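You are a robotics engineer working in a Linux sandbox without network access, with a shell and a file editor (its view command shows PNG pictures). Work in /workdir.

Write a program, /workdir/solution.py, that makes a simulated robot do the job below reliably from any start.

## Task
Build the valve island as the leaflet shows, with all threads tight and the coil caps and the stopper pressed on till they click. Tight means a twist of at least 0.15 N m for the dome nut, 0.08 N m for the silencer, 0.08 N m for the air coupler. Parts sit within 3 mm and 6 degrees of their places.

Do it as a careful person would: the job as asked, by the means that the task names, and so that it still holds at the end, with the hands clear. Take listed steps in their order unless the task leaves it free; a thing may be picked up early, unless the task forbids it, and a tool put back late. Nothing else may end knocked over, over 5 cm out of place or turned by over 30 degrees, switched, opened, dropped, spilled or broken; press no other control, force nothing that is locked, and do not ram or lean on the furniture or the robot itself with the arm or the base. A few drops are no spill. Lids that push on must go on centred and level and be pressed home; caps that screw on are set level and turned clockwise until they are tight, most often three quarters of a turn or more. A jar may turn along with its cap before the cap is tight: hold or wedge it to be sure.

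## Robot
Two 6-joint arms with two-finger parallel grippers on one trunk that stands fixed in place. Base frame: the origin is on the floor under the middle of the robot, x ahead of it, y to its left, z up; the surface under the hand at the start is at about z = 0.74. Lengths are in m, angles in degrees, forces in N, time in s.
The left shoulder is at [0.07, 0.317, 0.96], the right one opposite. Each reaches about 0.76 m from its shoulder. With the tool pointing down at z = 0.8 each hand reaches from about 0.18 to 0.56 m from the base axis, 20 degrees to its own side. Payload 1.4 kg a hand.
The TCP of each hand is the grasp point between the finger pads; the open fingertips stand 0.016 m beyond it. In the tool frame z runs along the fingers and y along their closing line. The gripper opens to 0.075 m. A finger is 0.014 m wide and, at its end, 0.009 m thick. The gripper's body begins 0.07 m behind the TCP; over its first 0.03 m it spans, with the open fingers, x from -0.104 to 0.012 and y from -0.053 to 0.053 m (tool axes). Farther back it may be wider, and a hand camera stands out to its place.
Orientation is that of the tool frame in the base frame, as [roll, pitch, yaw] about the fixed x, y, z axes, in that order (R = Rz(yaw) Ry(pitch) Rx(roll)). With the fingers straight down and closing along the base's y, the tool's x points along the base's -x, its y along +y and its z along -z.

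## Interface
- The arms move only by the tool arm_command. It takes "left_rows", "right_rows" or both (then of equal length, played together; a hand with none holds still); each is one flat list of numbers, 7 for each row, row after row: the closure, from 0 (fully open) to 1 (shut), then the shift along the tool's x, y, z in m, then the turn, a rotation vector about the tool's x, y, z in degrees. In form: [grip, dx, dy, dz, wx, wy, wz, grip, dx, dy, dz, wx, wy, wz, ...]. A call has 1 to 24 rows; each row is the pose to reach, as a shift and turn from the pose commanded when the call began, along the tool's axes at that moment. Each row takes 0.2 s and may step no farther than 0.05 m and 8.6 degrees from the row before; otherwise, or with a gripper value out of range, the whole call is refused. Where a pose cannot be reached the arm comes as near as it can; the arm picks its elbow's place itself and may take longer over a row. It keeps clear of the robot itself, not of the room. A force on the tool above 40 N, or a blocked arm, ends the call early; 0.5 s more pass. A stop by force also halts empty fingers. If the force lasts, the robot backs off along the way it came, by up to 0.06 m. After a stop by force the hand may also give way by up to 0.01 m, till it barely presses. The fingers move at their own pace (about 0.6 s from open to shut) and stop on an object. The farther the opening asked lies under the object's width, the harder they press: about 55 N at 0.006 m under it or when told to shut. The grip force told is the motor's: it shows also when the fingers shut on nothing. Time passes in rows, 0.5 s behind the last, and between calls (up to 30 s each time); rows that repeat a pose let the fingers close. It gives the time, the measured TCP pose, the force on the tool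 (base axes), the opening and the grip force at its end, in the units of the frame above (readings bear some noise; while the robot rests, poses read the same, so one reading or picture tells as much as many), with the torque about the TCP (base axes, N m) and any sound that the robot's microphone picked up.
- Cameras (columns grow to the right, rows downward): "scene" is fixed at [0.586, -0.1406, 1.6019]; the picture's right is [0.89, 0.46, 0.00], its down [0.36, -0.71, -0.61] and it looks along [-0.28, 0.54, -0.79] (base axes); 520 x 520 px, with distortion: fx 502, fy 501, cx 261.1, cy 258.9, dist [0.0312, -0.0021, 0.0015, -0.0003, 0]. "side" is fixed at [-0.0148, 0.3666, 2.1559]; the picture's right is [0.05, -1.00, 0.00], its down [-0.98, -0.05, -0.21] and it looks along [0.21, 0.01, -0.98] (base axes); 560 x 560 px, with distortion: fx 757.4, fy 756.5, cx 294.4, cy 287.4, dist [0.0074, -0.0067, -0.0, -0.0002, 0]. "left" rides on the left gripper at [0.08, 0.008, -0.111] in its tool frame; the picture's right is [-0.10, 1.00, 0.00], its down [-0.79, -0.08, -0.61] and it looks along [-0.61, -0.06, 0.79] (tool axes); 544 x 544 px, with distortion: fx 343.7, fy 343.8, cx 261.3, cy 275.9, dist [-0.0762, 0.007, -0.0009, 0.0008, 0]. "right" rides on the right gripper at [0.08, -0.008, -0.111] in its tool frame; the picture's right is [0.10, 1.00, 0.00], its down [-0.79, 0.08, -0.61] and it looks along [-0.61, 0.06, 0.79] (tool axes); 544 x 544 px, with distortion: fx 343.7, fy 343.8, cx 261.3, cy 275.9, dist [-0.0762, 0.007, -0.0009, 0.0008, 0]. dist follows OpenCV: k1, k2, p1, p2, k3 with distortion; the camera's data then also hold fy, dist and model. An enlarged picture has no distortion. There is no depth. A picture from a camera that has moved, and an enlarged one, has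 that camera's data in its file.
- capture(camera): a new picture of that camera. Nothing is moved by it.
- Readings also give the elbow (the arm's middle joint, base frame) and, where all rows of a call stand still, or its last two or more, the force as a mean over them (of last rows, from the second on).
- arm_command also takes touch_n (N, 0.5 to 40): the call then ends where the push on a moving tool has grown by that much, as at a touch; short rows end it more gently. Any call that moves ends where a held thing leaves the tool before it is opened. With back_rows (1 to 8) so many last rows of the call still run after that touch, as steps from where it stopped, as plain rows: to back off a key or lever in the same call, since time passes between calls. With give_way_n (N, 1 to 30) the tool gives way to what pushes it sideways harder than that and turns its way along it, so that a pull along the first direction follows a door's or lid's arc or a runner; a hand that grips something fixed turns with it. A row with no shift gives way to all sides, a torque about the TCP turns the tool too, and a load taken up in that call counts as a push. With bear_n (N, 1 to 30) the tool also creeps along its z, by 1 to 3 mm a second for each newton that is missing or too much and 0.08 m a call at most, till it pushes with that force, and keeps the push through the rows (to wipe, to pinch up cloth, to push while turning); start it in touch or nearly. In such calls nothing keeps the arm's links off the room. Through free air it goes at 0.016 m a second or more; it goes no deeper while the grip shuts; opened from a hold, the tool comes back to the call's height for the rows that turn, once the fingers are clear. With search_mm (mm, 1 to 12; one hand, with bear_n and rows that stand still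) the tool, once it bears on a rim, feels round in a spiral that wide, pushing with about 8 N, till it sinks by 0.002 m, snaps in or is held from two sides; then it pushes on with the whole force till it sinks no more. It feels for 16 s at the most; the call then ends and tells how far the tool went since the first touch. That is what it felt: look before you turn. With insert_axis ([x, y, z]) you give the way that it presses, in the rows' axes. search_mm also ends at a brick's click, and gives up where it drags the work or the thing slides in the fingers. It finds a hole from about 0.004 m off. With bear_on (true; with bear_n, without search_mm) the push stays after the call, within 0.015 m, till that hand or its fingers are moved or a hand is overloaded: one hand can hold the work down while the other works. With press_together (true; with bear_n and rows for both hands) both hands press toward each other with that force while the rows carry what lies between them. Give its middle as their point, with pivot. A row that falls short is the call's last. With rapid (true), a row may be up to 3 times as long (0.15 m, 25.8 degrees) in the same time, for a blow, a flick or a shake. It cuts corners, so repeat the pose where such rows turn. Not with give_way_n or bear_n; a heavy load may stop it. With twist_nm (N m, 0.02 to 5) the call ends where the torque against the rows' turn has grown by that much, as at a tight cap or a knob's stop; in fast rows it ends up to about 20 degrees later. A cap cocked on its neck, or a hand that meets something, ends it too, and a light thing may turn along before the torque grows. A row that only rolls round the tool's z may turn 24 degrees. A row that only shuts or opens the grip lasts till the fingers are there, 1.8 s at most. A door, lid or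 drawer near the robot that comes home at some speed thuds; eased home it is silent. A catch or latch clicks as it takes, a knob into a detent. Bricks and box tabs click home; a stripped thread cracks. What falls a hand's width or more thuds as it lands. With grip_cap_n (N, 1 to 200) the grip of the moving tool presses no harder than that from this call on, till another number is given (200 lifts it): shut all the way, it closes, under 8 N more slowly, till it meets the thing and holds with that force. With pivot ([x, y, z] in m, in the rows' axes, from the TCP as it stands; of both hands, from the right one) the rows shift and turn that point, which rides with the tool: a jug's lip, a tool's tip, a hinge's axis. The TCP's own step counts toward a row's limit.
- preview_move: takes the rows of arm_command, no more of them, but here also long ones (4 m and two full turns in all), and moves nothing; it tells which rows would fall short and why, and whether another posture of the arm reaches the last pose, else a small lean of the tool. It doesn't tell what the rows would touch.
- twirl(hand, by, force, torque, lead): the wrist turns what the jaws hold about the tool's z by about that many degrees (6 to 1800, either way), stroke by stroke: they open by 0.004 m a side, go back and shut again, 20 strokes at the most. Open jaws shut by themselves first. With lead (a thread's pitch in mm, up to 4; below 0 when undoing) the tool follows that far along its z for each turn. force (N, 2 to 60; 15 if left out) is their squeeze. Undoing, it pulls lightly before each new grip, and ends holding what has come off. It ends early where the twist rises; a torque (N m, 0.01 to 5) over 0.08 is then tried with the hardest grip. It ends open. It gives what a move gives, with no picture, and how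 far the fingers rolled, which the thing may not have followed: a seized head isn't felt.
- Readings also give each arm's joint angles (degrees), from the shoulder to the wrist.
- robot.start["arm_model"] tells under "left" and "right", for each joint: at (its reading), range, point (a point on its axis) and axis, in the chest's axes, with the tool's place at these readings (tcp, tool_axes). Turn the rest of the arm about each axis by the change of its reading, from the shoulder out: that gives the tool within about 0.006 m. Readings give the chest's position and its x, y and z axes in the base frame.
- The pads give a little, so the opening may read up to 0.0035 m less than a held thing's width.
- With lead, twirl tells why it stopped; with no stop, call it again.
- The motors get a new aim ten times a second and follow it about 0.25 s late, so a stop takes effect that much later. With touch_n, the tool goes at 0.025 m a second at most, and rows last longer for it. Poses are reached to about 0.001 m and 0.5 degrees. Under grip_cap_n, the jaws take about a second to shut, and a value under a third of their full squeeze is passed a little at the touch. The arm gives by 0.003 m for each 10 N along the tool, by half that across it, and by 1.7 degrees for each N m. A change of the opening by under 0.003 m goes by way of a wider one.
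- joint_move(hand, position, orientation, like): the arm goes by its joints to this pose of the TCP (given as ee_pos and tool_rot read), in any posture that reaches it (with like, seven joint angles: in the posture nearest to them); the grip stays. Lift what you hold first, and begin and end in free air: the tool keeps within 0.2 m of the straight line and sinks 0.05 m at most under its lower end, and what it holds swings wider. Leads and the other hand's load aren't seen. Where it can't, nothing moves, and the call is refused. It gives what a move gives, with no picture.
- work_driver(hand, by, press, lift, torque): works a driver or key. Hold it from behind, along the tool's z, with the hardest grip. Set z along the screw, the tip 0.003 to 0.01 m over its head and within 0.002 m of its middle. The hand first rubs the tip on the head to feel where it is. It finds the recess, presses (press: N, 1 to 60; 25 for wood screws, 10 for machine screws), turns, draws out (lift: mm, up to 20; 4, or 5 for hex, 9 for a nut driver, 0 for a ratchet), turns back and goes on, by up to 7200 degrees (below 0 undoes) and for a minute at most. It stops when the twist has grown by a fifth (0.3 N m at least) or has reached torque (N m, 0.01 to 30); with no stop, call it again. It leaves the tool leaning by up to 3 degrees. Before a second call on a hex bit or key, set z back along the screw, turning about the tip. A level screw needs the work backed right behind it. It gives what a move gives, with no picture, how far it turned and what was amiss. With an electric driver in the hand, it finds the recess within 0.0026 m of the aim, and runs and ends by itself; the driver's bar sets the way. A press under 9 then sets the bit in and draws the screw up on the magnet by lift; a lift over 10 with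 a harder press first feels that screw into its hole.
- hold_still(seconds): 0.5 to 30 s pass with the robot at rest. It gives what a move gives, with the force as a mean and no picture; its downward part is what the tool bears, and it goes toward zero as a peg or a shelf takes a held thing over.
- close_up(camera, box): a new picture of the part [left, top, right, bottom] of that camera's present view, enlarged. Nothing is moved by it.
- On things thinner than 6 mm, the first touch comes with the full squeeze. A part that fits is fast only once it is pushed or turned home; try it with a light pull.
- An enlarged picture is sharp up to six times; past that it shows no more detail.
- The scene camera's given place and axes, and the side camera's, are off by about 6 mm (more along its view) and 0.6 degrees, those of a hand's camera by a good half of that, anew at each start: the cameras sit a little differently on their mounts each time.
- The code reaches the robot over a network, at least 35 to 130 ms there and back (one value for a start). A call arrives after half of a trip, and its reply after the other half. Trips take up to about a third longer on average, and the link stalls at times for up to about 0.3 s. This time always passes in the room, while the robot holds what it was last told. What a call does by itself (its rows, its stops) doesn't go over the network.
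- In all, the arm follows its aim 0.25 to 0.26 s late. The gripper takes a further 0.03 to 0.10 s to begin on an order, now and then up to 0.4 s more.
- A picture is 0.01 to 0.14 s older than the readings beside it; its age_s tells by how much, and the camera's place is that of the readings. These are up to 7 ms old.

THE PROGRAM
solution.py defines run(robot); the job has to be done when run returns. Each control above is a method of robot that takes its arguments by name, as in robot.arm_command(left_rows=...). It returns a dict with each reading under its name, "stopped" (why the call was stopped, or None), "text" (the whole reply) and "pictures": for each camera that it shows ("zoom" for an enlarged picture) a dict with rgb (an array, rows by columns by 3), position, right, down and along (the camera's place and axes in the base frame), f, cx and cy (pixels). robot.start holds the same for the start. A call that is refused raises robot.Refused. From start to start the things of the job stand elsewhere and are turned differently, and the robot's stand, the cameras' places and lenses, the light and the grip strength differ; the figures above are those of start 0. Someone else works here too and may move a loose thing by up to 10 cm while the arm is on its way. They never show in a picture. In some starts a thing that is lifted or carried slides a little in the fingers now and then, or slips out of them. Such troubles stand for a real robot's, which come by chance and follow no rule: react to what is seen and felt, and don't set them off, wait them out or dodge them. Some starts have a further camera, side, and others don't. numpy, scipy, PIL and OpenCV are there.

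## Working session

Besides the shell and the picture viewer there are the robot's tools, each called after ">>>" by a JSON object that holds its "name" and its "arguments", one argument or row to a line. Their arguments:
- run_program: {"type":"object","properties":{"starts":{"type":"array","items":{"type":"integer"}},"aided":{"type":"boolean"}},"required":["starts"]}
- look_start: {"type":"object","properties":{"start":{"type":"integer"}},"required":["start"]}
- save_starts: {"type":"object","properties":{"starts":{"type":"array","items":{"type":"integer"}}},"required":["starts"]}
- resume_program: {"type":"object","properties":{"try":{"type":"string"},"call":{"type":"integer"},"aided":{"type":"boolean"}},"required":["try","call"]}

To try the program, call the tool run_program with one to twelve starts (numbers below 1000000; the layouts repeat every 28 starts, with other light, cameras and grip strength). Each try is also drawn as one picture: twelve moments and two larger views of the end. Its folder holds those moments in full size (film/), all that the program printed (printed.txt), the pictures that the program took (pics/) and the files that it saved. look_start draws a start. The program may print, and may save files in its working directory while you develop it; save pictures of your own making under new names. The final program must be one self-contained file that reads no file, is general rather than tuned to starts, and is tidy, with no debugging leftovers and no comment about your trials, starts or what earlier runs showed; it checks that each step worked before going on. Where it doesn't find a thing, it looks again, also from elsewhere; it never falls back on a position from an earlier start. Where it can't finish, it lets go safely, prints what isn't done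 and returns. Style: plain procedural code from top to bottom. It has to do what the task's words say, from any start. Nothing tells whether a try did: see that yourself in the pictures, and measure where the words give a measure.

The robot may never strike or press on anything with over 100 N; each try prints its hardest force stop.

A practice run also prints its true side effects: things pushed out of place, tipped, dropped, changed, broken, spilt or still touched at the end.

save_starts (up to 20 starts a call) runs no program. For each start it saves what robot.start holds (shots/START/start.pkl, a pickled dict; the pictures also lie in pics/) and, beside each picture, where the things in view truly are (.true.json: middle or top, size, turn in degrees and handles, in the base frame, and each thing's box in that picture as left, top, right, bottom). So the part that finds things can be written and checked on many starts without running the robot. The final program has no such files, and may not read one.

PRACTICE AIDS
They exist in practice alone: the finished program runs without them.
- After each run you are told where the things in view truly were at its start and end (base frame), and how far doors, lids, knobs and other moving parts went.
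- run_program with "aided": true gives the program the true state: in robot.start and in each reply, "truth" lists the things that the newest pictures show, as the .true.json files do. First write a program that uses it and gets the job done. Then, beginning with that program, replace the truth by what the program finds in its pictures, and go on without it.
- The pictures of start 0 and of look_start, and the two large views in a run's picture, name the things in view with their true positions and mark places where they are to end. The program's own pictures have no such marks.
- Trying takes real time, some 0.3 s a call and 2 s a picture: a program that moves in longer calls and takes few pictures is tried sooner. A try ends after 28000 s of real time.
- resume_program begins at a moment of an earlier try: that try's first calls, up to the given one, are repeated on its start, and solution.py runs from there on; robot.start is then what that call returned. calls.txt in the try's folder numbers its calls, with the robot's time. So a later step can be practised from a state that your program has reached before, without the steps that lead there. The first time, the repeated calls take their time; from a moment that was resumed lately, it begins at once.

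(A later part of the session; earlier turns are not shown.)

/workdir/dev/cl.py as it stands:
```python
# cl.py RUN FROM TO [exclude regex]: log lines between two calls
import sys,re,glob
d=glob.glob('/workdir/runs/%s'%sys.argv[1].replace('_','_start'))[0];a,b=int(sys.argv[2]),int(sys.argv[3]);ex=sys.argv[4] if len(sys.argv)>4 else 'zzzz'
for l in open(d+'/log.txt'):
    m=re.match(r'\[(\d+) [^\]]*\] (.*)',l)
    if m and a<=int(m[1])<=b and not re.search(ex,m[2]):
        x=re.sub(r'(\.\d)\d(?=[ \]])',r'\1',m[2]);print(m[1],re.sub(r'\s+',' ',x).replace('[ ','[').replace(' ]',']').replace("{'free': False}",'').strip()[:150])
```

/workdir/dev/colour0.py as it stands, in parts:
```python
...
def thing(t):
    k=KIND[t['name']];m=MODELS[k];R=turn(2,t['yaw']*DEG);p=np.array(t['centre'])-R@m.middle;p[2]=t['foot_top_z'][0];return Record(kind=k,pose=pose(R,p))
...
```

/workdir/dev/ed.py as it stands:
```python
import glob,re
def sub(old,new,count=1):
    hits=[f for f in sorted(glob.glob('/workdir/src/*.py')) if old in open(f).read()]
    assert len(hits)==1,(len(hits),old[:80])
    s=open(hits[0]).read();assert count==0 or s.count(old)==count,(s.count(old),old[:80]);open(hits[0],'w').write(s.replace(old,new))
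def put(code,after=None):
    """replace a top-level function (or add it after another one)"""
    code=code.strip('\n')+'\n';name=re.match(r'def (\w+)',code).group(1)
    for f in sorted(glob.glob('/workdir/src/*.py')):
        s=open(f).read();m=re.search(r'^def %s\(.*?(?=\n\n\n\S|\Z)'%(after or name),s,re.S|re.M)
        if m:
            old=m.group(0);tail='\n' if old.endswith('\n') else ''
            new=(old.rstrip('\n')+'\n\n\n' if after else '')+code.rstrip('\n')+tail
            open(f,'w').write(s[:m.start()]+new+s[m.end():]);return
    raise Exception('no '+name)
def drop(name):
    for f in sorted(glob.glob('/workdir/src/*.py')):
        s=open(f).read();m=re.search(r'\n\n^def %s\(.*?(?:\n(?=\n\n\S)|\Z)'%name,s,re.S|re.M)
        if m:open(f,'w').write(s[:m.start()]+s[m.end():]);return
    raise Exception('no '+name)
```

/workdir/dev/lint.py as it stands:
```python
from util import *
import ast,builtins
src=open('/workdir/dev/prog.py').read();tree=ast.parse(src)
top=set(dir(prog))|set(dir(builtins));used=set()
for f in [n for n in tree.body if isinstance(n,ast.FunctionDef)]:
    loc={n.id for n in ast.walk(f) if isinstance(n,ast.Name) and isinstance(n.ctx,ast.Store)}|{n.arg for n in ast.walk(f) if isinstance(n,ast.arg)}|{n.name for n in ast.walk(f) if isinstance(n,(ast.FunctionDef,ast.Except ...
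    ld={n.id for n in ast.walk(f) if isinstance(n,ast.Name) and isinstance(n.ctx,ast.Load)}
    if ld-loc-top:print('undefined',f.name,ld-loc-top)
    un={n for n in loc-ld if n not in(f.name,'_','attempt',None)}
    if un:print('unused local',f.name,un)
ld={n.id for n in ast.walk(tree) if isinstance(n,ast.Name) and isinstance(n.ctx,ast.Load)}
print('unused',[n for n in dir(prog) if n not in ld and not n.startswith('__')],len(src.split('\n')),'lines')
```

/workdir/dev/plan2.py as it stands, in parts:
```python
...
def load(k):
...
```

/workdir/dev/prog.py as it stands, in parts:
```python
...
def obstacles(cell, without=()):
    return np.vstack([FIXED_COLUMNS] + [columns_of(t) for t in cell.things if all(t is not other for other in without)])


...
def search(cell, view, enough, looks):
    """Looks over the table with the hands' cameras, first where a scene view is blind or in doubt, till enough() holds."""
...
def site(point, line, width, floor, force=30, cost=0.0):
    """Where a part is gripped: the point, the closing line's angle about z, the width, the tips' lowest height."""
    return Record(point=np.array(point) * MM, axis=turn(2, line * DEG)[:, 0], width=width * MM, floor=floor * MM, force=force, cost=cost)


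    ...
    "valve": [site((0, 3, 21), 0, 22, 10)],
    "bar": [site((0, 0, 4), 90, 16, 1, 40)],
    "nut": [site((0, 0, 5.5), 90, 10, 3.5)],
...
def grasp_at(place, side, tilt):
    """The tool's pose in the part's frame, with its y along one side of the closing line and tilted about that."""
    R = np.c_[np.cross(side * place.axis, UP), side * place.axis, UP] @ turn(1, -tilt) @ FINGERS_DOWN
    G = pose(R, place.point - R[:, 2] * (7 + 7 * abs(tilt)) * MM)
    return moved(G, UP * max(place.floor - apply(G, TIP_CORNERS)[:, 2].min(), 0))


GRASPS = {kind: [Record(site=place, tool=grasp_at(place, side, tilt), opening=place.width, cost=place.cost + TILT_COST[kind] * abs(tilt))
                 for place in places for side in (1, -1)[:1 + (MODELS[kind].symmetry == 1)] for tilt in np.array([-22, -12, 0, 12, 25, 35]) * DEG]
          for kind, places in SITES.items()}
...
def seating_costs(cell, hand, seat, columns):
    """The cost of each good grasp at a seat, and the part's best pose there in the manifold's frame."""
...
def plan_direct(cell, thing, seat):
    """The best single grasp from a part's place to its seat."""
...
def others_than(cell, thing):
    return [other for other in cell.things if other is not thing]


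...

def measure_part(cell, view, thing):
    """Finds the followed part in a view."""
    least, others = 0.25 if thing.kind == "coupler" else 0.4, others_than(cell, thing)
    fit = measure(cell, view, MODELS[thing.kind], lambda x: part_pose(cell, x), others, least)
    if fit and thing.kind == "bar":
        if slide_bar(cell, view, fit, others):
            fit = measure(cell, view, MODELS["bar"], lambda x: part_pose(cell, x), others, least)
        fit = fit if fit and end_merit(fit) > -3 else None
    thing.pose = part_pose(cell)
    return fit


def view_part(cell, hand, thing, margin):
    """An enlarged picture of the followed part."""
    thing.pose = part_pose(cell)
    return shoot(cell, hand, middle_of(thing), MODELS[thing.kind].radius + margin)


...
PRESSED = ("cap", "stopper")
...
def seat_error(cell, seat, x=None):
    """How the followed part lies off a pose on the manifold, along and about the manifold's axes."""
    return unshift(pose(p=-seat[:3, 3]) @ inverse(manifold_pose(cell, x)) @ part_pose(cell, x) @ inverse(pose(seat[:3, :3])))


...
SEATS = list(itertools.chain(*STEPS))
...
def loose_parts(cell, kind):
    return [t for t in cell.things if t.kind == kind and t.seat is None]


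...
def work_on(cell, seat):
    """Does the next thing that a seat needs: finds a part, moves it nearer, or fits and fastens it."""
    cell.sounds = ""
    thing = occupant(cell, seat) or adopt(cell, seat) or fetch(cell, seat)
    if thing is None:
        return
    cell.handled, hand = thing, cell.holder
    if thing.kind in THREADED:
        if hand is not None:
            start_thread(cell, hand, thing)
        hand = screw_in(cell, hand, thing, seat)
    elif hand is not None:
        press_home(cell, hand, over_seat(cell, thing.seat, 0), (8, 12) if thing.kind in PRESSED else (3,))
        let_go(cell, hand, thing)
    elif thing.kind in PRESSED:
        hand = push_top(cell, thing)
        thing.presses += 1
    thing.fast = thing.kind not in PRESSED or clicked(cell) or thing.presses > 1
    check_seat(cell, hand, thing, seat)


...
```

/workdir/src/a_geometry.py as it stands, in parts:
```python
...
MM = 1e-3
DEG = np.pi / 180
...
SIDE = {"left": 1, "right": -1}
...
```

```bash
cd /workdir; cat src/l_mounting.py
```

```text
# ---------------------------------------------------------------- fitting parts on the manifold

PRESSED = ("cap", "stopper")


def over_seat(cell, seat, height):
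    """The tool's pose that holds the part at a height over a pose on the manifold."""
    return moved(manifold_pose(cell) @ seat, UP * height) @ inverse(held_pose(cell))


def seat_error(cell, seat, x=None):
    """How the followed part lies off a pose on the manifold, along and about the manifold's axes."""
    return unshift(pose(p=-seat[:3, 3]) @ inverse(manifold_pose(cell, x)) @ part_pose(cell, x) @ inverse(pose(seat[:3, :3])))


def look_at_seat(cell, thing, whole=False):
    """Measures the manifold and the held part in one picture, after a wider one if asked."""
    if whole:
        thing.pose = part_pose(cell)
        find_work(cell, shoot(cell, cell.holder))
    view = view_part(cell, cell.holder, thing, max(0.045 - MODELS[thing.kind].radius, 0.012))
    if not measure_manifold(cell, view) and not whole:
        find_work(cell, shoot(cell, cell.holder))
    find_in_hand(cell, view, thing)


def enter(cell, plan, seat):
    """Lowers the held part onto its pins or stud, or into its hole; where it lands beside them, it hops and tries again."""
    hand, thing, entry, dip = plan.hand, plan.thing, seat.entry, max(6 * MM + seat.rest / 3, 0.28 * seat.entry)
    cell.tried.append(over_seat(cell, plan.seat, 0))
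    arrive(cell, hand, over_seat(cell, plan.seat, entry), 22 * MM, without=[thing])
    loosen_grip(cell, 0.3 * MM)
    look_at_seat(cell, thing, True)
    sight = (inverse(manifold_pose(cell)) @ (part_pose(cell) - camera_pose(cell, hand)))[:3, 3] * [1, 1, 0]
    goal = moved(plan.seat, seat.lead * sight / norm(sight))
    for attempt in range(10):
        if pose_costs(cell, hand, over_seat(cell, goal, seat.rest + 2 * MM)[None], cell.arms[hand].width, obstacles(cell, [thing])) == np.inf:
            raise RuntimeError(f"the {thing.kind} has slid too far in the fingers")
        if attempt or norm(seat_error(cell, goal)[:2]) > 6 * MM or norm(seat_error(cell, goal)[3:]) > 4 * DEG:
            arrive(cell, hand, over_seat(cell, goal, entry), 8 * MM, without=[thing])
        else:
            close_in(cell, hand, over_seat(cell, goal, entry), 9 * MM)
        look_at_seat(cell, thing)
        close_in(cell, hand, over_seat(cell, goal, entry), -dip, False)
        loosen_manifold(cell, 0.7 * MM)
        loosen_grip(cell, 0.3 * MM)
        look_at_seat(cell, thing)
        height = seat_error(cell, goal)[2]
        if thing.kind in THREADED and not seat.rest < height < entry and (height < entry or cell.arms[hand].force[2] > 2):
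            learn(cell, lambda x: seat_error(cell, goal, x)[2:3] - np.clip(height, seat.rest, entry), np.eye(1) / (0.4 * MM) ** 2)
        error = seat_error(cell, goal)
        sunk = error[2] < max(entry - dip / 2, (entry + seat.rest) / 2) + 1.5 * MM * (thing.kind == "nut")
        if sunk and norm(error[:2]) < (1.7 * MM if thing.kind == "nut" else 2.5 * MM):
            learn(cell, lambda x: seat_error(cell, plan.seat, x)[:2], np.eye(2) / (0.4 * MM) ** 2)
            thing.seat, thing.fast = moved(plan.seat, UP * seat.rest), False
            return
        glide(cell, hand, [moved(tool_pose(cell, hand), UP * (entry + 10 * MM - error[2]))], last=0.01)
        loosen_manifold(cell, 0.7 * MM)
    raise RuntimeError(f"the {thing.kind} does not go onto its seat")


def clicked(cell):
    """Whether a catch was heard to take, and not to give again."""
    return max(cell.sounds.rfind("snap"), cell.sounds.rfind("click")) > cell.sounds.rfind("pop")


def press_home(cell, hand, goal, forces):
    """Presses down at a pose ever harder till a click is heard, and eases off."""
    for force in forces:
        if not clicked(cell):
            bear_down(cell, hand, goal, force)
    bear_down(cell, hand, tool_pose(cell, hand), 0)


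def push_top(cell, thing):
    """Presses on a part that stands on its seat with the shut fingertips; gives the hand that did it."""
    top = MODELS[thing.kind].corners[:, 2].max() / MM
    stroke = plan_stroke(cell, thing, site((0, 0, top), 0, 0, top), STROKE_STEP, None)
    hover_seated(cell, stroke.hand, thing, stroke.grip, stroke.site)
    work_fingers(cell, stroke.hand, 0, 30)
    reach_grip(cell, stroke.hand, moved(thing.pose @ stroke.grip, 4 * MM * UP), stroke.site)
    press_home(cell, stroke.hand, thing.pose @ stroke.grip, (7, 12, 18, 25))
    glide(cell, stroke.hand, [backed_off(thing.pose @ stroke.grip, 25 * MM)], last=0.015)
    work_fingers(cell, stroke.hand, 30 * MM)
    return stroke.hand


def check_seat(cell, hand, thing, seat):
    """Looks, from elsewhere too, whether a part that was let go sits on its seat; one that does not is loose again."""
    loosen_manifold(cell, 1.5 * MM)
    goal, thing.seat = pose(thing.seat[:3, :3], seat.pose[:3, 3]), None
    remodel(cell)
    doubt = np.array([0.7 * MM, 0.7 * MM, 1.5 * MM, 2 * DEG, 2 * DEG, (8 if thing.kind in THREADED else 2) * DEG])
    for attempt in range(3):
        thing.pose = manifold_pose(cell) @ goal
        view = shoot(cell, hand) if hand and not attempt else look_at(cell, middle_of(thing), (0.16, 0.22))
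        if view is None:
            continue
        find_work(cell, view)
        for scale in (1, 3):
            set_part(cell, manifold_pose(cell) @ goal, scale * doubt)
            if measure_part(cell, view_part(cell, view.hand, thing, 0.012), thing):
                centred = learn(cell, lambda x: seat_error(cell, goal, x)[:2], np.eye(2) / (0.6 * MM) ** 2, limit=16) < 16
                error = seat_error(cell, goal)
                if centred and error[2] < (1.5 if thing.kind == "gasket" else 2.2) * MM and norm(error[3:5]) < 5 * DEG:
                    thing.seat = goal
                    return remodel(cell)
                cell.handled = None
                break
    thing.fast = False
    raise RuntimeError(f"the {thing.kind} does not sit right")


# ---------------------------------------------------------------- screwing
#
# A part is run down its thread in long strokes, till the twist rises. Then it is gripped anew,
# and turned on slowly till the twist is well over the one asked.

STROKE_STEP = 10 * DEG
PITCH = 1 * MM
TIGHT = {"nut": 0.15, "silencer": 0.08, "coupler": 0.08}
TURNING_SITES = {"nut": site((0, 0, 5.5), 90, 10, 3.5, 55),
                 "silencer": site((0, 0, 28), 90, 14, 21, 55),
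                 "coupler": site((0, 0, 34), 90, 21.8, 26, 55)}


def stroke_costs(cell, hand, thing, start, width):
    """The cost of each pose of a clockwise turn about a part from a tool pose, with shut and with open fingers."""
    poses = np.array([spun(start, -k * STROKE_STEP, thing.pose[:3, 3]) for k in range(36)])
    columns = obstacles(cell, [thing])
    return [pose_costs(cell, hand, poses, width + margin, columns) for margin in (4 * MM, 10 * MM)]


def longest_stroke(shut, wide, most):
    """The merit and the angle of the best stroke from the first of some poses."""
    ahead = np.arange(1, int(most / STROKE_STEP + 1.5))
    angles = ahead * STROKE_STEP
    merits = angles * max(1, 2 / most) - 0.35 / angles - np.cumsum(np.where(shut[ahead] < 3, 0.06 * shut[ahead] ** 2, np.inf)) - 0.4 * wide[ahead]
    return merits.max(), angles[merits.argmax()] * np.isfinite(merits.max())


def plan_stroke(cell, thing, place, most, last_hand):
    """The best stroke on a seated part, a nut being gripped by its flats: the hand, its pose in the part's frame and the angle."""
    best = Record(merit=-np.inf)
    for hand, tilt in itertools.product(working_hands(cell), np.array([0, 15, 28, 40, -12]) * DEG):
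        start = thing.pose @ grasp_at(place, 1, tilt)
        shut, wide = stroke_costs(cell, hand, thing, start, place.width)
        for k in range(0, 36, 6 if thing.kind == "nut" else 1):
            merit, angle = longest_stroke(np.roll(shut, -k), np.roll(wide, -k), most)
            first = spun(start, -k * STROKE_STEP, thing.pose[:3, 3])
            merit -= 0.6 * wide[k] + 1.2 * abs(tilt) + 0.3 * (hand != last_hand) + 0.5 * repeat_costs(cell, first)
            if merit > best.merit:
                best = Record(merit=merit, hand=hand, site=place, grip=inverse(thing.pose) @ first, angle=angle)
    if best.merit == -np.inf:
        raise RuntimeError(f"no hand has room to work on the {thing.kind}")
    return best


def hover_seated(cell, hand, thing, grip, place):
    """Brings the open fingers over a part that is on the manifold; grip is the tool's pose in the part's frame."""
    for attempt in range(3):
        goal = thing.pose @ grip
        arrive(cell, hand, goal, depth_of(thing, goal) + 8 * MM, best_opening(cell, thing, goal, place.width))
        view = shoot(cell, hand, middle_of(thing), 0.055)
        if not measure_manifold(cell, view):
            find_work(cell, shoot(cell, hand))
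        set_part(cell, thing.pose, np.array([0.3 * MM, 0.3 * MM, 0.5 * MM, 0.5 * DEG, 0.5 * DEG, 8 * DEG]))
        if thing.kind == "nut" and measure_part(cell, view, thing):
            thing.seat = spun(thing.seat, seat_error(cell, thing.seat)[5])
        refresh(cell)
        gap = unshift(inverse(goal) @ thing.pose @ grip)
        if norm(gap[:3]) < 7 * MM and norm(gap[3:]) < 12 * DEG:
            break


def grip_seated(cell, hand, thing, grip, place):
    cell.tried.append(thing.pose @ grip)
    hover_seated(cell, hand, thing, grip, place)
    reach_grip(cell, hand, thing.pose @ grip, place, 3.5 * MM if thing.kind == "nut" else 6 * MM)
    shut_on(cell, hand, thing, place)
    cell.tried.pop()
    set_part(cell, thing.pose, np.full(6, 0.5 * MM))
    reframe_part(cell, hand)


def twist_on(cell, hand, angle, twist):
    """Turns the held part on from where the robot's aim stands, so that nothing shifts sideways; tells whether the twist rose that much."""
    tool, axis, n = tool_pose(cell, hand), part_pose(cell)[:3, 3], int(angle / (2.5 * DEG)) + 1
    steps = [unshift(inverse(tool) @ spun(tool, -angle * min(k + 1, n) / n, axis)) for k in range(n + 1)]
    rows = [float(x) for step in steps for x in (1, *step[:3], *step[3:] / DEG)]
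    reply = cell.robot.arm_command(**{hand + "_rows": rows}, twist_nm=float(twist))
    take_readings(cell, reply)
    lose_aim(cell, hand)
    return "torque" in (reply["stopped"] or "")


def turn_held(cell, hand, thing, angle, pace, twist, again=0.0):
    """Turns the held part clockwise about its own axis, bearing lightly on it; tells whether the twist rose that much.

    With again, the twist has to rise a second time within that further angle.
    """
    n, start = int(angle / pace) + 1, tool_pose(cell, hand)
    poses = np.array([spun(start, -angle * k / n, part_pose(cell)[:3, 3]) for k in range(n + 1)])
    lean = np.clip(np.diff(joints_for(cell, hand, poses), axis=0) / PRESLIDING, -1, 1)
    postures = list(joints_for(cell, hand, poses[1:], lean))
    risen = drive(cell, hand, [row(q, push=np.r_[-2 * UP, 0, 0, 0]) for q in postures + postures[-1:]], False, twist_nm=float(twist))
    if risen and again:
        risen = twist_on(cell, hand, again, twist)
    turned = (0.5 - unshift(tool_pose(cell, hand) @ inverse(start))[5]) % (2 * np.pi) - 0.5
    thing.seat = moved(spun(thing.seat, seat_error(cell, thing.seat)[5]), -UP * PITCH * turned / (2 * np.pi))
    return risen


def start_thread(cell, hand, thing):
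    """Gives the part its first turn, and feels by a light pull whether its thread has caught."""
    angle = longest_stroke(*stroke_costs(cell, hand, thing, tool_pose(cell, hand), cell.arms[hand].width), 150 * DEG)[1]
    height = tool_pose(cell, hand)[2, 3]
    turn_held(cell, hand, thing, max(angle, 30 * DEG), 7 * DEG, 0.2)
    if cell.arms[hand].force[2] > -2.5:
        bear_down(cell, hand, moved(tool_pose(cell, hand), 3 * MM * UP), -3)
    if tool_pose(cell, hand)[2, 3] > height + 5 * MM:
        thing.seat = None
        raise RuntimeError(f"the thread of the {thing.kind} has not caught")
    let_go(cell, hand, thing)


def screw_in(cell, hand, thing, seat):
    """Turns a part in its thread, stroke by stroke, till it is tight; gives the hand that did it."""
    snug, tight, pulls = False, False, 0
    for attempt in range(50):
        loosen_manifold(cell, 2 * MM)
        refresh(cell)
        left = (thing.seat - seat.pose)[2, 3] / PITCH * 2 * np.pi
        stroke = plan_stroke(cell, thing, TURNING_SITES[thing.kind], (80 if snug else 240) * DEG, hand)
        hand = stroke.hand
        grip_seated(cell, hand, thing, stroke.grip, stroke.site)
        if snug:
            twist = TIGHT[thing.kind] * np.clip(2.2 - 0.1 * pulls, 1.1, 1.45)
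            tight = turn_held(cell, hand, thing, 0.7 * stroke.angle, 2.5 * DEG, twist, 0.3 * stroke.angle)
            tight &= left < 300 * DEG or pulls > 1
            snug, pulls = left - stroke.angle < 300 * DEG, pulls + 1
        else:
            snug = turn_held(cell, hand, thing, stroke.angle, 7 * DEG, 0.15 if left - stroke.angle > 300 * DEG else 0.065)
            snug |= left - stroke.angle < -300 * DEG
        thing.seat[2, 3] = max(thing.seat[2, 3], seat.pose[2, 3] - PITCH)
        let_go(cell, hand, thing)
        if tight:
            return hand
    raise RuntimeError(f"the {thing.kind} does not come tight")
```

```bash
cd /workdir; awk '/WORK bar/{f=1} f{print} /WORK nut/{if(f)exit}' runs/038_start180/log.txt | cut -c1-200 | grep -v "work OK\|seat off" | head -42; ls runs/038_start180/m/*bar.jpg | head -12; cat > dev/t2.py <<'E'
import cv2,glob,numpy as np,sys
fs=sorted(glob.glob('/workdir/runs/038_start180/m/*bar.jpg'));print([f[-11:-8] for f in fs])
pick=fs[:7]+[fs[10]]+fs[-4:]
ims=[]
for f in pick:
    im=cv2.resize(cv2.imread(f),(420,420));cv2.putText(im,f[-11:-8],(4,20),0,.7,(0,255,255),2);ims.append(im)
cv2.imwrite('/workdir/dev/top.png',np.vstack([np.hstack(ims[k:k+4]) for k in (0,4,8)]))
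E
python dev/t2.py
```

```text
[264 487/859/108] WORK bar [  0. -12.]
[264 487/863/110] plan bar right cost 11.3 w 16 tilt 3 relay askew 0 bar [ 434. -133.   -8.] up [-0.13  0.    0.99]
[264 487/863/110]  take bar right gcost 4.5
[265 501/867/110]   drive right 20  err [ 1.6  -0.68 -0.28] dq [-0.23  0.09 -0.13 -0.09  0.16  0.46] F [0.3 0.2 0.6] Mz 0.01 w 40.3 z 47.9 
[266 501/869/110]   measure 106 bar OK q 0.62 sup 167 strain 16.1 moved [-6.72  4.77  7.09] [6.21 5.64 0.32]
[266 501/870/111]   measure 107 bar OK q 0.69 sup 183 strain 6.8 moved [-0.44 -0.1   2.15] [ 0.35 -1.22 -0.1 ]
[266 501/870/111] WORK bar [  0. -12.]
[266 501/870/111] plan bar right cost 4.9 w 16 tilt 14  bar [ 428. -143.    2.] up [-0.2   0.11  0.97]
[266 501/870/111]  take bar right gcost 0.0
[267 504/872/111]   drive right 8  err [-0.34 -1.53 -1.74] dq [-0.16  0.02  0.42 -0.34 -0.02  0.01] F [ 0.2 -0.7  0.8] Mz 0.04 w 40.3 z 55.4 
[268 504/873/111]   measure 108 bar OK q 0.71 sup 165 strain 1.3 moved [-5.14  0.43 -0.49] [-1.25 -1.01  0.04]
[269 507/876/112]   drive right 6  err [0.82 0.5  0.33] dq [-0.    0.16 -0.41  0.25  0.04  0.12] F [ 2.1  0.9 -0.2] Mz 0.02 w 40.3 z 31.7 
[270 507/878/112]   measure 109 bar OK q 0.71 sup 181 strain 7.8 moved [-2.65 -0.91  3.45] [-0.79 -0.99 -0.18]
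[271 510/881/113]   drive right 4  err [-2.14  1.81 -1.96] dq [ 0.41  0.33 -0.02  0.03 -0.12 -0.31] F [-1.  -1.4 -0.9] Mz -0.02 w 40.3 z 20.2 T
[272 512/882/113]   drive right 4  err [-1.17  0.28 -2.21] dq [ 0.1   0.33 -0.02  0.    0.08  0.17] F [ 1.   1.1 -0.5] Mz -0.02 w 40.3 z 20.3 
[273 514/883/113]   shut bar from 40.3 to 15.3 (16.0) site in tool [ 0.36 -1.1  10.78]
[274 515/884/113]   drive right 4  err [ 2.15  2.37 -4.48] dq [ 0.01  0.63 -0.29 -0.8   0.34  0.05] F [ 0.1 -0.1 -2.5] Mz -0.01 w 15.3 z 51.5 
[275 515/885/113]   measure 110 bar OK q 0.83 sup 148 strain 3.6 moved [-1.77  0.27  1.73] [-0.01  0.09  0.18]
[276 519/889/114]   drive right 11  err [-3.28 -2.9   0.96] dq [-0.22 -0.56  0.43  0.63  0.08  0.26] F [ 0.4  0.  -0.5] Mz 0.04 w 15.3 z 109.0 T
[278 519/894/114]   measure 113 bar OK q 0.81 sup 150 strain 0.2 moved [-0.57 -0.02  0.12] [ 0.01 -0.31 -0.02]
[279 522/897/115]   drive right 5  err [1.09 0.07 0.28] dq [-0.12  0.05 -0.16  0.    0.04  0.17] F [-0.5  0.1 -0.4] Mz 0.00 w 15.3 z 94.9 
[280 522/899/115]   measure 115 bar OK q 0.80 sup 148 strain 0.0 moved [-0.23 -0.01  0.09] [ 0.04 -0.05 -0.01]
[281 525/903/116]   drive right 5  err [-0.15 -3.66  2.57] dq [-0.35 -0.59  0.12  0.61 -0.49  0.15] F [-0.8  0.1  2.2] Mz 0.01 w 15.3 z 82.2 
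[282 525/905/116]   measure 117 bar OK q 0.80 sup 148 strain 0.1 moved [-0.18  0.01  0.07] [0.01 0.09 0.02]
[283 527/912/117]   drive right 3  err [-0.61 -1.21 -0.64] dq [-0.09  0.23 -0.04  0.21 -0.11  0.03] F [-0.2  0.8 -2.9] Mz 0.02 w 15.3 z 94.8 
[284 529/913/117]   drive right 7  err [ 0.34 -0.44  0.52] dq [-0.23 -0.18  0.04  0.01  0.17  0.12] F [-0.3  0.2 -2. ] Mz 0.04 w 15.3 z 94.0 
[285 529/915/117]   measure 119 bar OK q 0.81 sup 150 strain 0.0 moved [-0.15 -0.    0.04] [ 0.03 -0.02  0.01]
[286 532/920/118]   drive right 5  err [ 0.44 -2.61  3.02] dq [-0.2  -0.58 -0.04  0.64 -0.52  0.14] F [-1.2  0.5  1.6] Mz -0.01 w 15.3 z 82.5 
[287 532/923/119]   measure 121 bar OK q 0.79 sup 146 strain 0.0 moved [-0.1  -0.    0.04] [-0.01  0.07  0.01]
[288 534/933/119]   drive right 3  err [-0.78 -0.52  0.4 ] dq [ 0.01  0.08 -0.17  0.46 -0.02  0.03] F [-0.1  0.6 -2.5] Mz 0.03 w 15.3 z 95.8 
[289 537/935/119]   drive right 7  err [-0.95  0.32 -0.26] dq [ 0.13  0.15 -0.09  0.21  0.06 -0.14] F [-0.6 -0.5 -1.5] Mz 0.01 w 15.3 z 93.1 T
[290 537/937/120]   measure 123 bar OK q 0.82 sup 152 strain 0.0 moved [-0.09 -0.    0.03] [ 0.01 -0.01  0.01]
[291 540/942/121]   drive right 5  err [ 0.91 -1.57  3.01] dq [-0.17 -0.25 -0.46  0.92 -0.35  0.14] F [0.5 0.3 0.7] Mz -0.02 w 15.3 z 82.4 
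[292 540/944/121]   measure 125 bar OK q 0.81 sup 151 strain 0.0 moved [-0.13  0.    0.02] [0.01 0.03 0.01]
[293 542/955/122]   drive right 3  err [ 0.39 -1.17  1.3 ] dq [-0.19 -0.13 -0.17  0.37 -0.13 -0.07] F [ 0.5  0.5 -2.8] Mz 0.03 w 15.3 z 96.6 
[294 544/956/122]   drive right 7  err [ 0.64 -0.45  0.02] dq [-0.18  0.27 -0.32  0.31  0.06  0.26] F [-0.5 -0.4  0. ] Mz 0.01 w 15.3 z 93.4 
[295 544/958/123]   measure 127 bar OK q 0.81 sup 150 strain 0.0 moved [-0.07 -0.    0.02] [ 0.   -0.03 -0.  ]
[296 548/962/124]   drive right 5  err [ 2.36 -0.85  3.27] dq [-0.1  -0.35 -0.43  0.52 -0.54 -0.11] F [-0.2  0.1 -0.6] Mz -0.03 w 15.3 z 82.6 
[297 548/964/124]   measure 129 bar OK q 0.80 sup 147 strain 0.0 moved [-0.11  0.    0.03] [ 0.02  0.06 -0.  ]
[298 550/974/125]   drive right 3  err [1.05 0.33 1.7 ] dq [ 0.01 -0.05 -0.4   0.4  -0.12 -0.05] F [ 1.4  0.8 -2.2] Mz 0.04 w 15.3 z 97.0 
[299 552/975/125]   drive right 7  err [ 0.86  0.14 -0.27] dq [-0.17  0.05 -0.03 -0.16  0.16  0.18] F [ 0.1 -0.4 -1.6] Mz 0.04 w 15.3 z 93.0 
[300 552/977/126]   measure 131 bar OK q 0.82 sup 151 strain 0.0 moved [-0.05 -0.01  0.  ] [ 0.03 -0.04 -0.  ]
runs/038_start180/m/106_bar.jpg
runs/038_start180/m/107_bar.jpg
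runs/038_start180/m/108_bar.jpg
runs/038_start180/m/109_bar.jpg
runs/038_start180/m/110_bar.jpg
runs/038_start180/m/113_bar.jpg
runs/038_start180/m/115_bar.jpg
runs/038_start180/m/117_bar.jpg
runs/038_start180/m/119_bar.jpg
runs/038_start180/m/121_bar.jpg
runs/038_start180/m/123_bar.jpg
runs/038_start180/m/125_bar.jpg
['106', '107', '108', '109', '110', '113', '115', '117', '119', '121', '123', '125', '127', '129', '131', '133', '135', '137', '139', '141', '143', '145', '147', '148', '150']
```

View /workdir/dev/top.png

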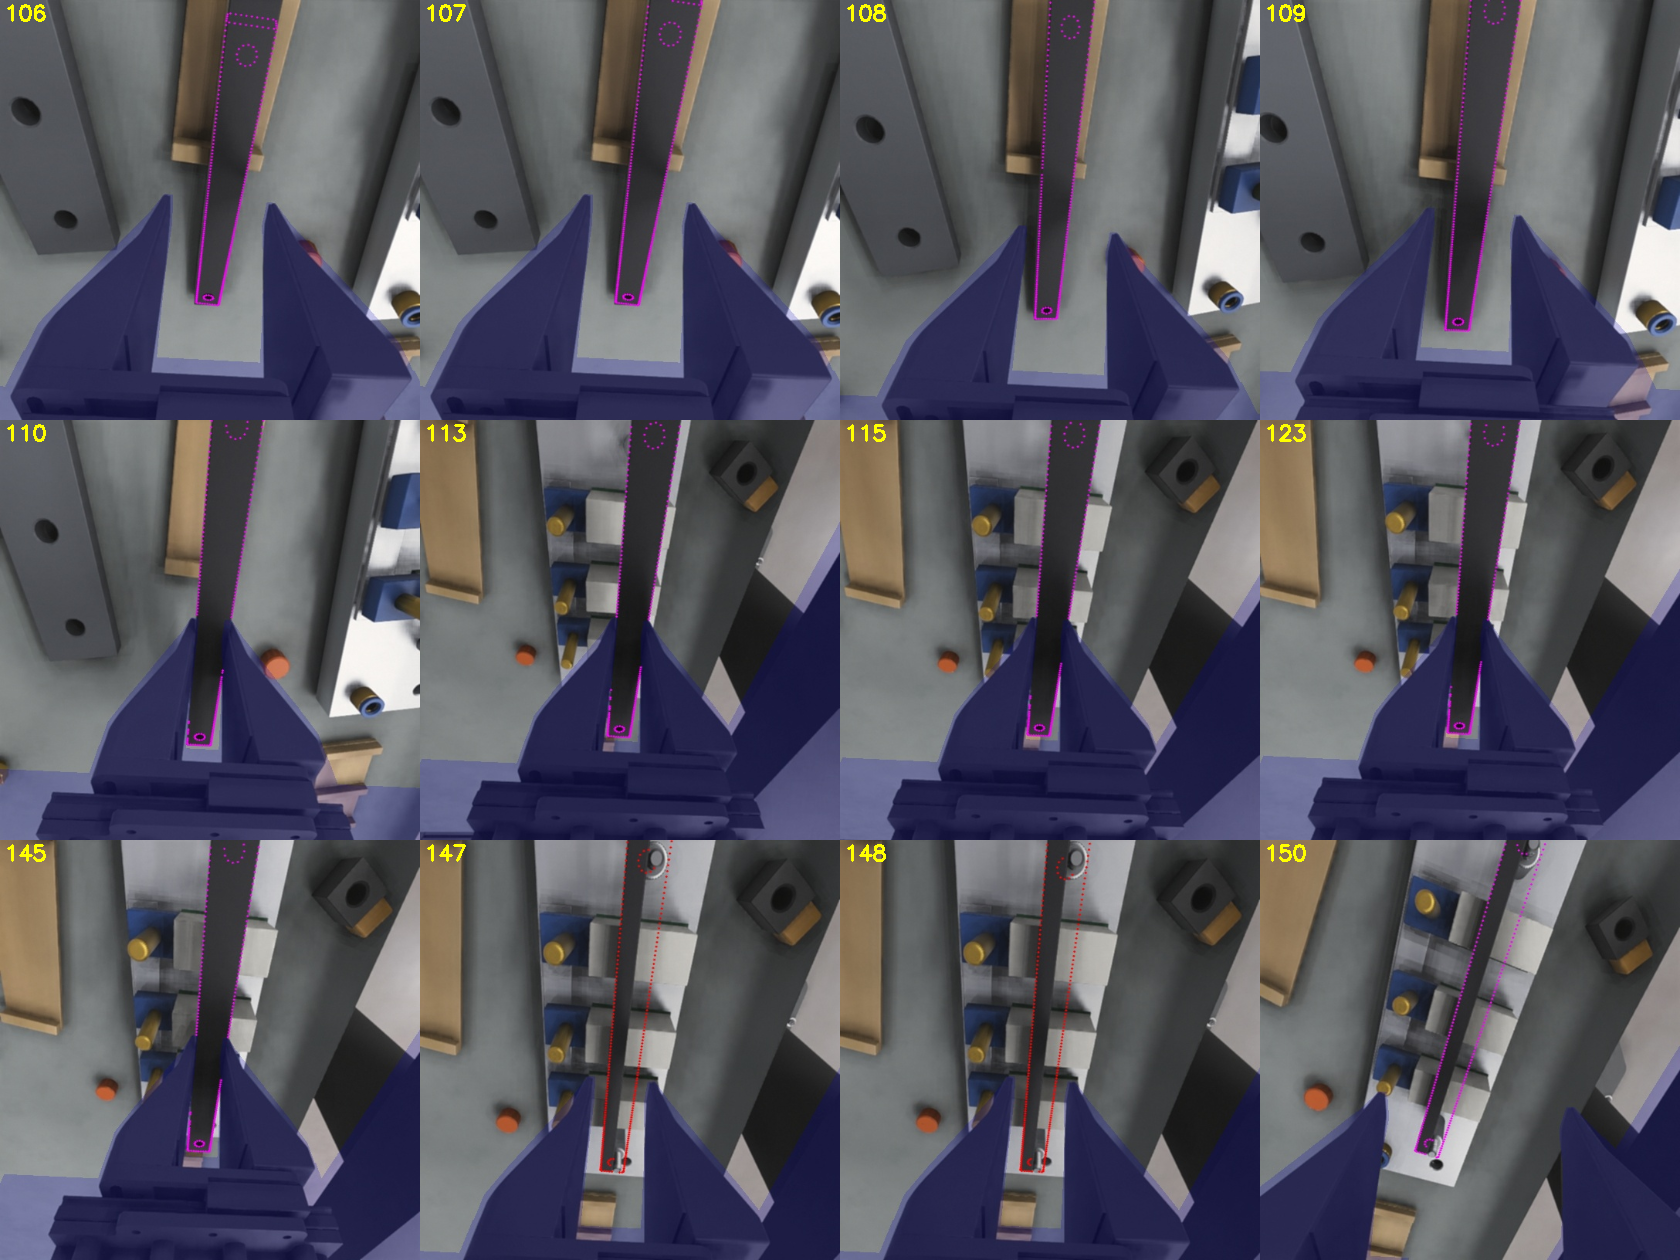

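```bash
cd /workdir; cat > dev/t2.py <<'E'
import re,glob,collections,numpy as np
H=collections.defaultdict(list);Q=collections.defaultdict(list)
for f in sorted(glob.glob('/workdir/runs/03[578]_*/log.txt')):
    L=open(f).read().split('\n');run=f.split('/')[3][-3:]
    for i,l in enumerate(L):
        m=re.search(r'ENTERED (\w+) tries (\d+) off \[([^\]]*)\]',l)
        if m and m[1] in('gasket','valve','bar','coil'):
            h=float(m[3].split()[2]);z=lambda l:float(re.search(r' z ([-\d.]+)',l)[1])
            z0=next(z(x) for x in L[i::-1] if 'drive' in x);nx=[x for x in L[i:i+4] if 'drive' in x]
            ck=next((j for j in range(i,min(i+40,len(L))) if 'CHECK' in L[j]),None)
            if nx:H[m[1]].append((round(h+z(nx[0])-z0,1),run,ck and 'MISHAP' in L[ck+1]))
        m=re.search(r'CHECK (\w+)',l)
        if m and 'MISHAP' not in L[i+1]:
            q=re.search(r'OK q ([\d.]+)',L[i-1])
            if q:Q[m[1]].append((float(q[1]),run))
for k,v in H.items():print(k,len(v),'median',np.median([x[0] for x in v]),sorted(v)[-7:])
for k,v in Q.items():print(k,len(v),'median',np.median([x[0] for x in v]),sorted(v)[:7])
E
python dev/t2.py; python dev/cl.py 038_181 340 392 | cut -c1-190 | head -50
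```

```text
gasket 104 median -0.2 [(0.7, '142', False), (1.0, '178', False), (1.4, '188', False), (1.5, '178', False), (2.0, '143', False), (2.0, '183', False), (2.6, '185', False)]
valve 102 median -0.4 [(0.5, '179', False), (0.5, '180', False), (0.5, '181', False), (0.7, '185', False), (0.8, '169', False), (1.0, '186', False), (6.3, '171', False)]
bar 33 median -1.0 [(0.1, '186', False), (0.1, '187', False), (0.2, '159', False), (0.6, '185', False), (0.9, '154', False), (3.7, '173', True), (10.3, '180', False)]
coil 93 median -0.5 [(0.8, '182', False), (0.9, '154', False), (0.9, '159', False), (1.2, '178', False), (2.3, '186', False), (3.2, '177', False), (3.7, '175', False)]
gasket 114 median 0.86 [(0.8, '180'), (0.81, '146'), (0.81, '170'), (0.82, '142'), (0.82, '170'), (0.83, '151'), (0.83, '170')]
valve 102 median 0.87 [(0.8, '168'), (0.8, '178'), (0.82, '145'), (0.82, '172'), (0.82, '173'), (0.83, '144'), (0.83, '144')]
bar 33 median 0.81 [(0.42, '180'), (0.69, '144'), (0.76, '143'), (0.77, '170'), (0.77, '186'), (0.78, '146'), (0.78, '169')]
nut 64 median 0.84 [(0.7, '182'), (0.73, '159'), (0.73, '172'), (0.76, '144'), (0.76, '177'), (0.78, '185'), (0.79, '187')]
coil 107 median 0.76 [(0.65, '174'), (0.7, '179'), (0.71, '142'), (0.71, '145'), (0.71, '146'), (0.71, '146'), (0.71, '146')]
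cap 88 median 0.86 [(0.79, '170'), (0.8, '183'), (0.8, '188'), (0.81, '170'), (0.81, '176'), (0.82, '175'), (0.82, '176')]
silencer 56 median 0.81 [(0.71, '172'), (0.74, '187'), (0.78, '144'), (0.78, '176'), (0.78, '188'), (0.79, '145'), (0.79, '170')]
coupler 28 median 0.69 [(0.62, '143'), (0.64, '171'), (0.65, '144'), (0.65, '169'), (0.66, '172'), (0.66, '177'), (0.66, '182')]
stopper 28 median 0.88 [(0.86, '154'), (0.86, '159'), (0.86, '190'), (0.87, '169'), (0.87, '182'), (0.87, '187'), (0.87, '189')]
341 drive left 4 err [2.1 -2.8 9.4] dq [-0.0 -0.4 -1.2 0.7 -0.0 -0.0] F [1.7 -0.6 -0.1] Mz -0.0 w 32.5 z 110.7
342 measure 134 work OK q 0.8 sup 558 strain 0.8 moved [-0.2 -0.9 -0.4] [-0.0 0.0 -0.1]
343 measure 135 bar OK q 0.8 sup 171 strain 0.8 moved [0.3 0.1 -1.2] [0.7 -0.1 0.0]
343 CHECK bar [0.1 0.1 -1.1] [0.5 -0.2 0.0] manifold [7.7 -0.1 0.0]
343 DONE bar
343 WORK nut [-80. -12.]
343 plan nut right cost 10.7 w 10 tilt 49 relay askew 0 nut [717. -281. -0.] up [-0. 0. 1.]
343 take nut right gcost 4.5
345 drive left 28 err [1.7 2.2 -5.] dq [-0.2 0.7 0.5 -0.8 -0.3 0.2] F [0.6 0.8 0.] Mz -0.0 w 32.5 z 260.6
347 drive right 32 err [-2.3 1.2 1.] dq [0.1 -0.7 1.0 -0.1 -0.1 -0.1] F [0.1 -0.2 1.3] Mz 0.0 w 34.2 z 54.4
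348 measure 136 nut OK q 0.7 sup 95 strain 5.5 moved [-1.8 -3.8 -3.0] [-0.0 0.4 -3.0]
349 drive right 7 err [-3.0 0.4 -2.7] dq [0. -0.2 0.9 -0.2 0.1 -0.1] F [-3. -0.8 1.3] Mz 0.0 w 34.2 z 26.9
350 measure 137 nut OK q 0.7 sup 99 strain 3.4 moved [-0.0 -0.8 -1.7] [-0.0 0.2 0.0]
351 drive right 5 err [-0.3 -0.1 -0.5] dq [-0.0 0.0 -0. 0.0 0.1 0.2] F [-3.1 0.2 1.] Mz 0.0 w 34.2 z 17.2
352 shut nut from 34.2 to 9.2 (10.2) site in tool [-1.8 0.1 12.0]
353 drive right 4 err [5.8 0.5 9.1] dq [0.0 -0.1 -0.9 -0.3 -0.0 -0.0] F [1.5 0.3 -1.3] Mz -0.0 w 9.2 z 62.8
354 measure 138 nut OK q 0.6 sup 75 strain 3.3 moved [1.3 -0.2 1.2] [-0.2 0.2 -0.0]
354 release cost 3.7 [376. 150.] lean 0 up 1.0
356 drive right 24 err [1.2 3.7 -3.8] dq [0.0 0.9 -0.1 -1.6 0.0 0.1] F [-0.1 -0.4 0.8] Mz 0.0 w 9.2 z 33.0 T
357 measure 139 nut OK q 0.7 sup 87 strain 1.9 moved [0.4 -0.0 -0.1] [-0.0 0.5 -0.0]
358 drive right 6 err [0.8 2.4 4.2] dq [0.1 -0.3 0.1 -0.6 -0.3 -0.2] F [-0.8 -2.5 1.7] Mz 0.0 w 9.2 z 20.2
360 drive right 4 err [2.1 1.8 0.3] dq [-0.1 0.1 0.0 -1.1 0.0 -0.0] F [0. 0.8 -1.2] Mz 0.0 w 25.9 z 45.6
360 WORK nut [-80. -12.]
360 plan nut left cost 2.2 w 10 tilt 0 nut [377. 153. 0.] up [0. 0. 1.]
360 take nut left gcost 0.0
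362 drive right 33 err [-2.2 -1.8 2.4] dq [-0.4 0.0 -0.6 0.0 -0.0 0.3] F [-0.3 -1.6 0.6] Mz -0.0 w 25.9 z 272.1
363 drive left 23 err [0.0 -0.5 0.1] dq [-0.1 -0.1 0.2 -0.2 0.1 0.3] F [0.5 0.6 -0.2] Mz 0.0 w 33.9 z 54.6
364 measure 140 nut OK q 0.8 sup 96 strain 2.2 moved [-3.7 0.6 -0.3] [0.0 -0. -8.5]
365 drive left 8 err [0.1 -1.2 0.1] dq [-0.2 -0.1 0.1 -0.2 0.0 0.0] F [0.4 -0.3 2.] Mz 0.0 w 33.9 z 54.5
366 measure 141 nut OK q 0.8 sup 96 strain 0.9 moved [0.5 -0.4 -0.1] [0.0 -0.0 -0.8]
367 drive left 6 err [0.1 -0.2 0.7] dq [-0.0 -0.0 -0.1 0.1 0.1 0.0] F [-0.2 0.5 0.4] Mz 0.0 w 33.9 z 32.1
368 measure 142 nut OK q 0.8 sup 195 strain 1.0 moved [0.0 -0.1 -0.1] [0.0 -0.0 -0.2]
369 drive left 5 err [0.8 -0.5 0.7] dq [-0.0 -0.0 -0.1 0.0 0.0 0.1] F [0.4 -1.2 0.3] Mz 0.0 w 33.9 z 20.1
370 shut nut from 33.9 to 9.2 (10.0) site in tool [0.6 0.7 14.7]
371 drive left 4 err [-0.1 0.4 0.5] dq [0.0 -0.0 -0.0 0.2 -0.0 -0.0] F [0.4 -0.1 0.3] Mz -0.0 w 9.2 z 53.3
372 measure 143 nut OK q 0.8 sup 66 strain 2.1 moved [0.4 0.1 -0.1] [0.0 -0.7 0.0]
373 drive left 19 err [-0.3 1.1 -2.4] dq [0.0 0.0 0.5 -0.4 0.0 0.1] F [-0.5 0.2 1.] Mz 0.0 w 9.2 z 109.6
374 measure 144 work OK q 0.7 sup 548 strain 3.0 moved [-1.1 -0.5 0.5] [-0.1 0.0 0.0]
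375 measure 145 work OK q 0.7 sup 925 strain 7.3 moved [0.2 0.0 0.0] [-0.0 -0.0 0.0]
375 measure 146 nut OK q 0.5 sup 72 strain 1.8 moved [-0.4 0.0 -0.1] [0.0 0.3 0.0]
375 seat off [-0.9 2.0 25.7] [3.4 0.6 0.1] F [-0.5 0.2 1.] M [0.0 -0.0 0.0] w 9.2
376 drive left 4 err [-1.5 1.4 -1.7] dq [-0.0 -0.1 0.6 -0.2 0.1 0.0] F [-0.4 -0.1 0.2] Mz 0.0 w 9.2 z 97.7
377 measure 147 work OK q 0.7 sup 737 strain 2.2 moved [0.5 -0.2 0.0] [-0.0 -0.0 -0.0]
377 measure 148 nut OK q 0.5 sup 75 strain 0.4 moved [-0.0 0.0 -0.0] [0.0 0.0 0.0]
377 seat off [-2.3 0.1 14.5] [1.4 0.4 0.0] F [-0.4 -0.1 0.2] M [0.0 -0.0 0.0] w 9.2
378 drive left 5 err [0.3 -1.1 9.7] dq [-0.1 -0.8 -0.8 1.2 0.1 0.0] F [-0.4 -0.2 6.4] Mz 0.0 w 9.2 z 92.1
379 measure 149 work OK q 0.6 sup 695 strain 2.5 moved [0.7 -0.4 -0.1] [-0.0 -0.0 0.0]
379 measure 150 nut OK q 0.6 sup 79 strain 0.7 moved [0.0 0. -0.2] [0.0 -0.3 0.0]
379 seat off [1.0 -0.1 8.7] [0.1 -0.7 -0.0] F [-0.4 -0.2 6.4] M [0.0 -0.0 0.0] w 9.2
379 ENTERED nut tries 1 off [1.0 -0.1 7.9] [0.4 0.3 -0.2] F [-0.4 -0.2 6.4] M [0.0 -0.0 0.0] w 9.2
```

```bash
cd /workdir/dev; cat > e.py <<'E'
from ed import *
sub('''"bar": [site((0, 0, 4), 90, 16, 1, 40)],''','''"bar": [site((-14, 0, 4), 90, 16, 1, 45)],''')
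sub('''SITES = {
    "gasket"''','''# The bar is gripped off its middle, so that the hand's camera has one of its holes in view.
SITES = {
    "gasket"''')
sub('''            if measure_part(cell, view_part(cell, view.hand, thing, 0.012), thing):
                centred''','''            if measure_part(cell, view_part(cell, view.hand, thing, 0.012), thing, 0.55 if thing.kind == "bar" else 0.4):
                centred''')
sub('''def measure_part(cell, view, thing):
    """Finds the followed part in a view."""
    least, others = 0.25 if thing.kind == "coupler" else 0.4, others_than(cell, thing)''','''def measure_part(cell, view, thing, least=0.4):
    """Finds the followed part in a view, if its edges fit at least that well; the coupler's are faint."""
    least, others = least - 0.15 * (thing.kind == "coupler"), others_than(cell, thing)''')
sub('''if thing.kind in PRESSED else (3,))
''','''if thing.kind in PRESSED else (3,))
        if thing.kind == "bar" and seat_error(cell, thing.seat)[2] > 3 * MM:
            thing.seat = None
            raise RuntimeError("the bar has missed its studs")
''')
E
python e.py; python lint.py; cd ..; cat dev/hardtest.py; head -30 src/a_geometry.py; cat > dev/t2.py <<'E'
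from plan2 import *
from multiprocessing import Pool
def one(k):
    cell=load(k);M=cell.things[0].pose
    for seat in SEATS[:6]:
        t=loose_parts(cell,seat.kind)[0];t.seat=seat.pose;t.pose=M@seat.pose
    bar=loose_parts(cell,'bar')[0];s='%d:'%k
    for x in (0,-14):
        pl=site((x,0,4),90,16,1,40);GRASPS['bar']=[Record(site=pl,tool=grasp_at(pl,1,t),opening=pl.width,cost=3*abs(t)) for t in np.array([-22,-12,0,12,25,35])*DEG]
        p=plan_direct(cell,bar,SEATS[6]);s+=' %.1f/%.1f'%(p.cost,min(seating_costs(cell,h,SEATS[6],obstacles(cell,[bar]))[0].min() for h in SIDE))
    return s
print(' | '.join(Pool(2).map(one,range(28))))
E
OMP_NUM_THREADS=1 timeout 100 python dev/t2.py
```

```text
unused ['run'] 3270 lines
from rig import *
def awkward(cell,t):
    m=middle_of(t)
    return (m[0]<.19 and abs(m[1])<.46) or (t.kind=='bar' and t.pose[2,2]<.7) or min(norm((m-shoulder(h))[:2]) for h in SIDE)>.62
def main(robot):
    cell=prog.new_cell(robot)
    try:
        prog.get_bearings(cell);prog.take_inventory(cell);prog.gather(cell)
    except (RuntimeError,robot.Refused) as e:print('gave up',e)
    upset=False;cell.tried=[];skip=[]
    for k in range(10):
        try:
            if upset:prog.recover(cell)
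            upset=False
            ts=[t for t in cell.things if t.kind in WANTED and awkward(cell,t) and t.kind not in skip]
            if not ts:break
            t=ts[0];seat=next(s for s in SEATS if s.kind==t.kind);onward=functools.partial(prog.onward_costs,cell,seat)
            log('WORK hard',where(t));p=prog.plan_relay(cell,t,onward)
            if p.cost==np.inf:log('no plan');skip.append(t.kind);continue
            log(pl(p),where(t))
            if prog.take(cell,p):prog.put_aside(cell,t,onward);prog.look_closer(cell,t)
        except (RuntimeError,robot.Refused) as e:
            log('MISHAP',repr(e),'in',[x.name for x in traceback.extract_tb(e.__traceback__) if x.name not in('_','<lambda>')][1:]);upset=True;keep('mishap%d'%G.calls,light(cell))
    prog.withdraw(cell);print('left:',[where(t) for t in cell.things if t.kind in WANTED and awkward(cell,t)],{k:prog.shortfall(cell,k) for k in WANTED if prog.shortfall(cell,k)})
run=guarded(main)
"""Builds the valve island with two soft arms, guided by the cameras on the hands.

The program calibrates each arm against the manifold, finds the parts by matching
solid models to its pictures, plans grasps that suit both the pick and the fit,
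and checks each part on the manifold before it goes on to the next.
"""
import functools
import itertools
import math
import time
from types import SimpleNamespace as Record

import cv2
import numpy as np
from scipy.spatial import ConvexHull
from scipy.spatial.transform import Rotation

MM = 1e-3
DEG = np.pi / 180
TABLE = 0.74
UP = np.array([0.0, 0.0, 1.0])


# ---------------------------------------------------------------- poses

def turn(axis, angle):
    """Rotation about the x (0), y (1) or z (2) axis, by one angle or by many."""
    R, i, j = np.zeros((*np.shape(angle), 3, 3)), (axis + 1) % 3, (axis + 2) % 3
    c, s = np.cos(angle), np.sin(angle)
    R[..., axis, axis], R[..., i, i], R[..., j, j], R[..., j, i], R[..., i, j] = 1, c, c, s, -s
0: 5.3/2.3 5.4/2.1 | 1: 4.6/3.4 3.3/2.2 | 2: 3.7/2.7 3.4/2.5 | 3: inf/2.4 inf/2.2 | 4: inf/3.7 inf/2.4 | 5: inf/2.6 inf/2.3 | 6: 4.1/2.7 2.8/2.0 | 7: 5.6/2.4 5.4/2.1 | 8: inf/2.4 inf/2.1 | 9: 4.5/3.2 3.2/2.2 | 10: inf/2.6 inf/2.3 | 11: 6.2/2.7 5.8/2.3 | 12: 4.2/2.3 3.1/2.1 | 13: inf/2.6 inf/2.2 | 14: 6.2/3.4 4.3/2.2 | 15: inf/2.4 inf/2.2 | 16: inf/2.4 inf/2.2 | 17: 3.9/2.8 3.0/1.9 | 18: inf/2.3 inf/2.1 | 19: inf/3.4 inf/2.3 | 20: 4.2/2.4 4.3/2.2 | 21: inf/2.4 inf/2.1 | 22: inf/3.6 inf/2.4 | 23: inf/2.6 inf/2.2 | 24: inf/2.4 inf/2.2 | 25: inf/3.5 inf/2.3 | 26: 4.9/2.7 3.5/2.2 | 27: inf/2.4 inf/2.1
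```

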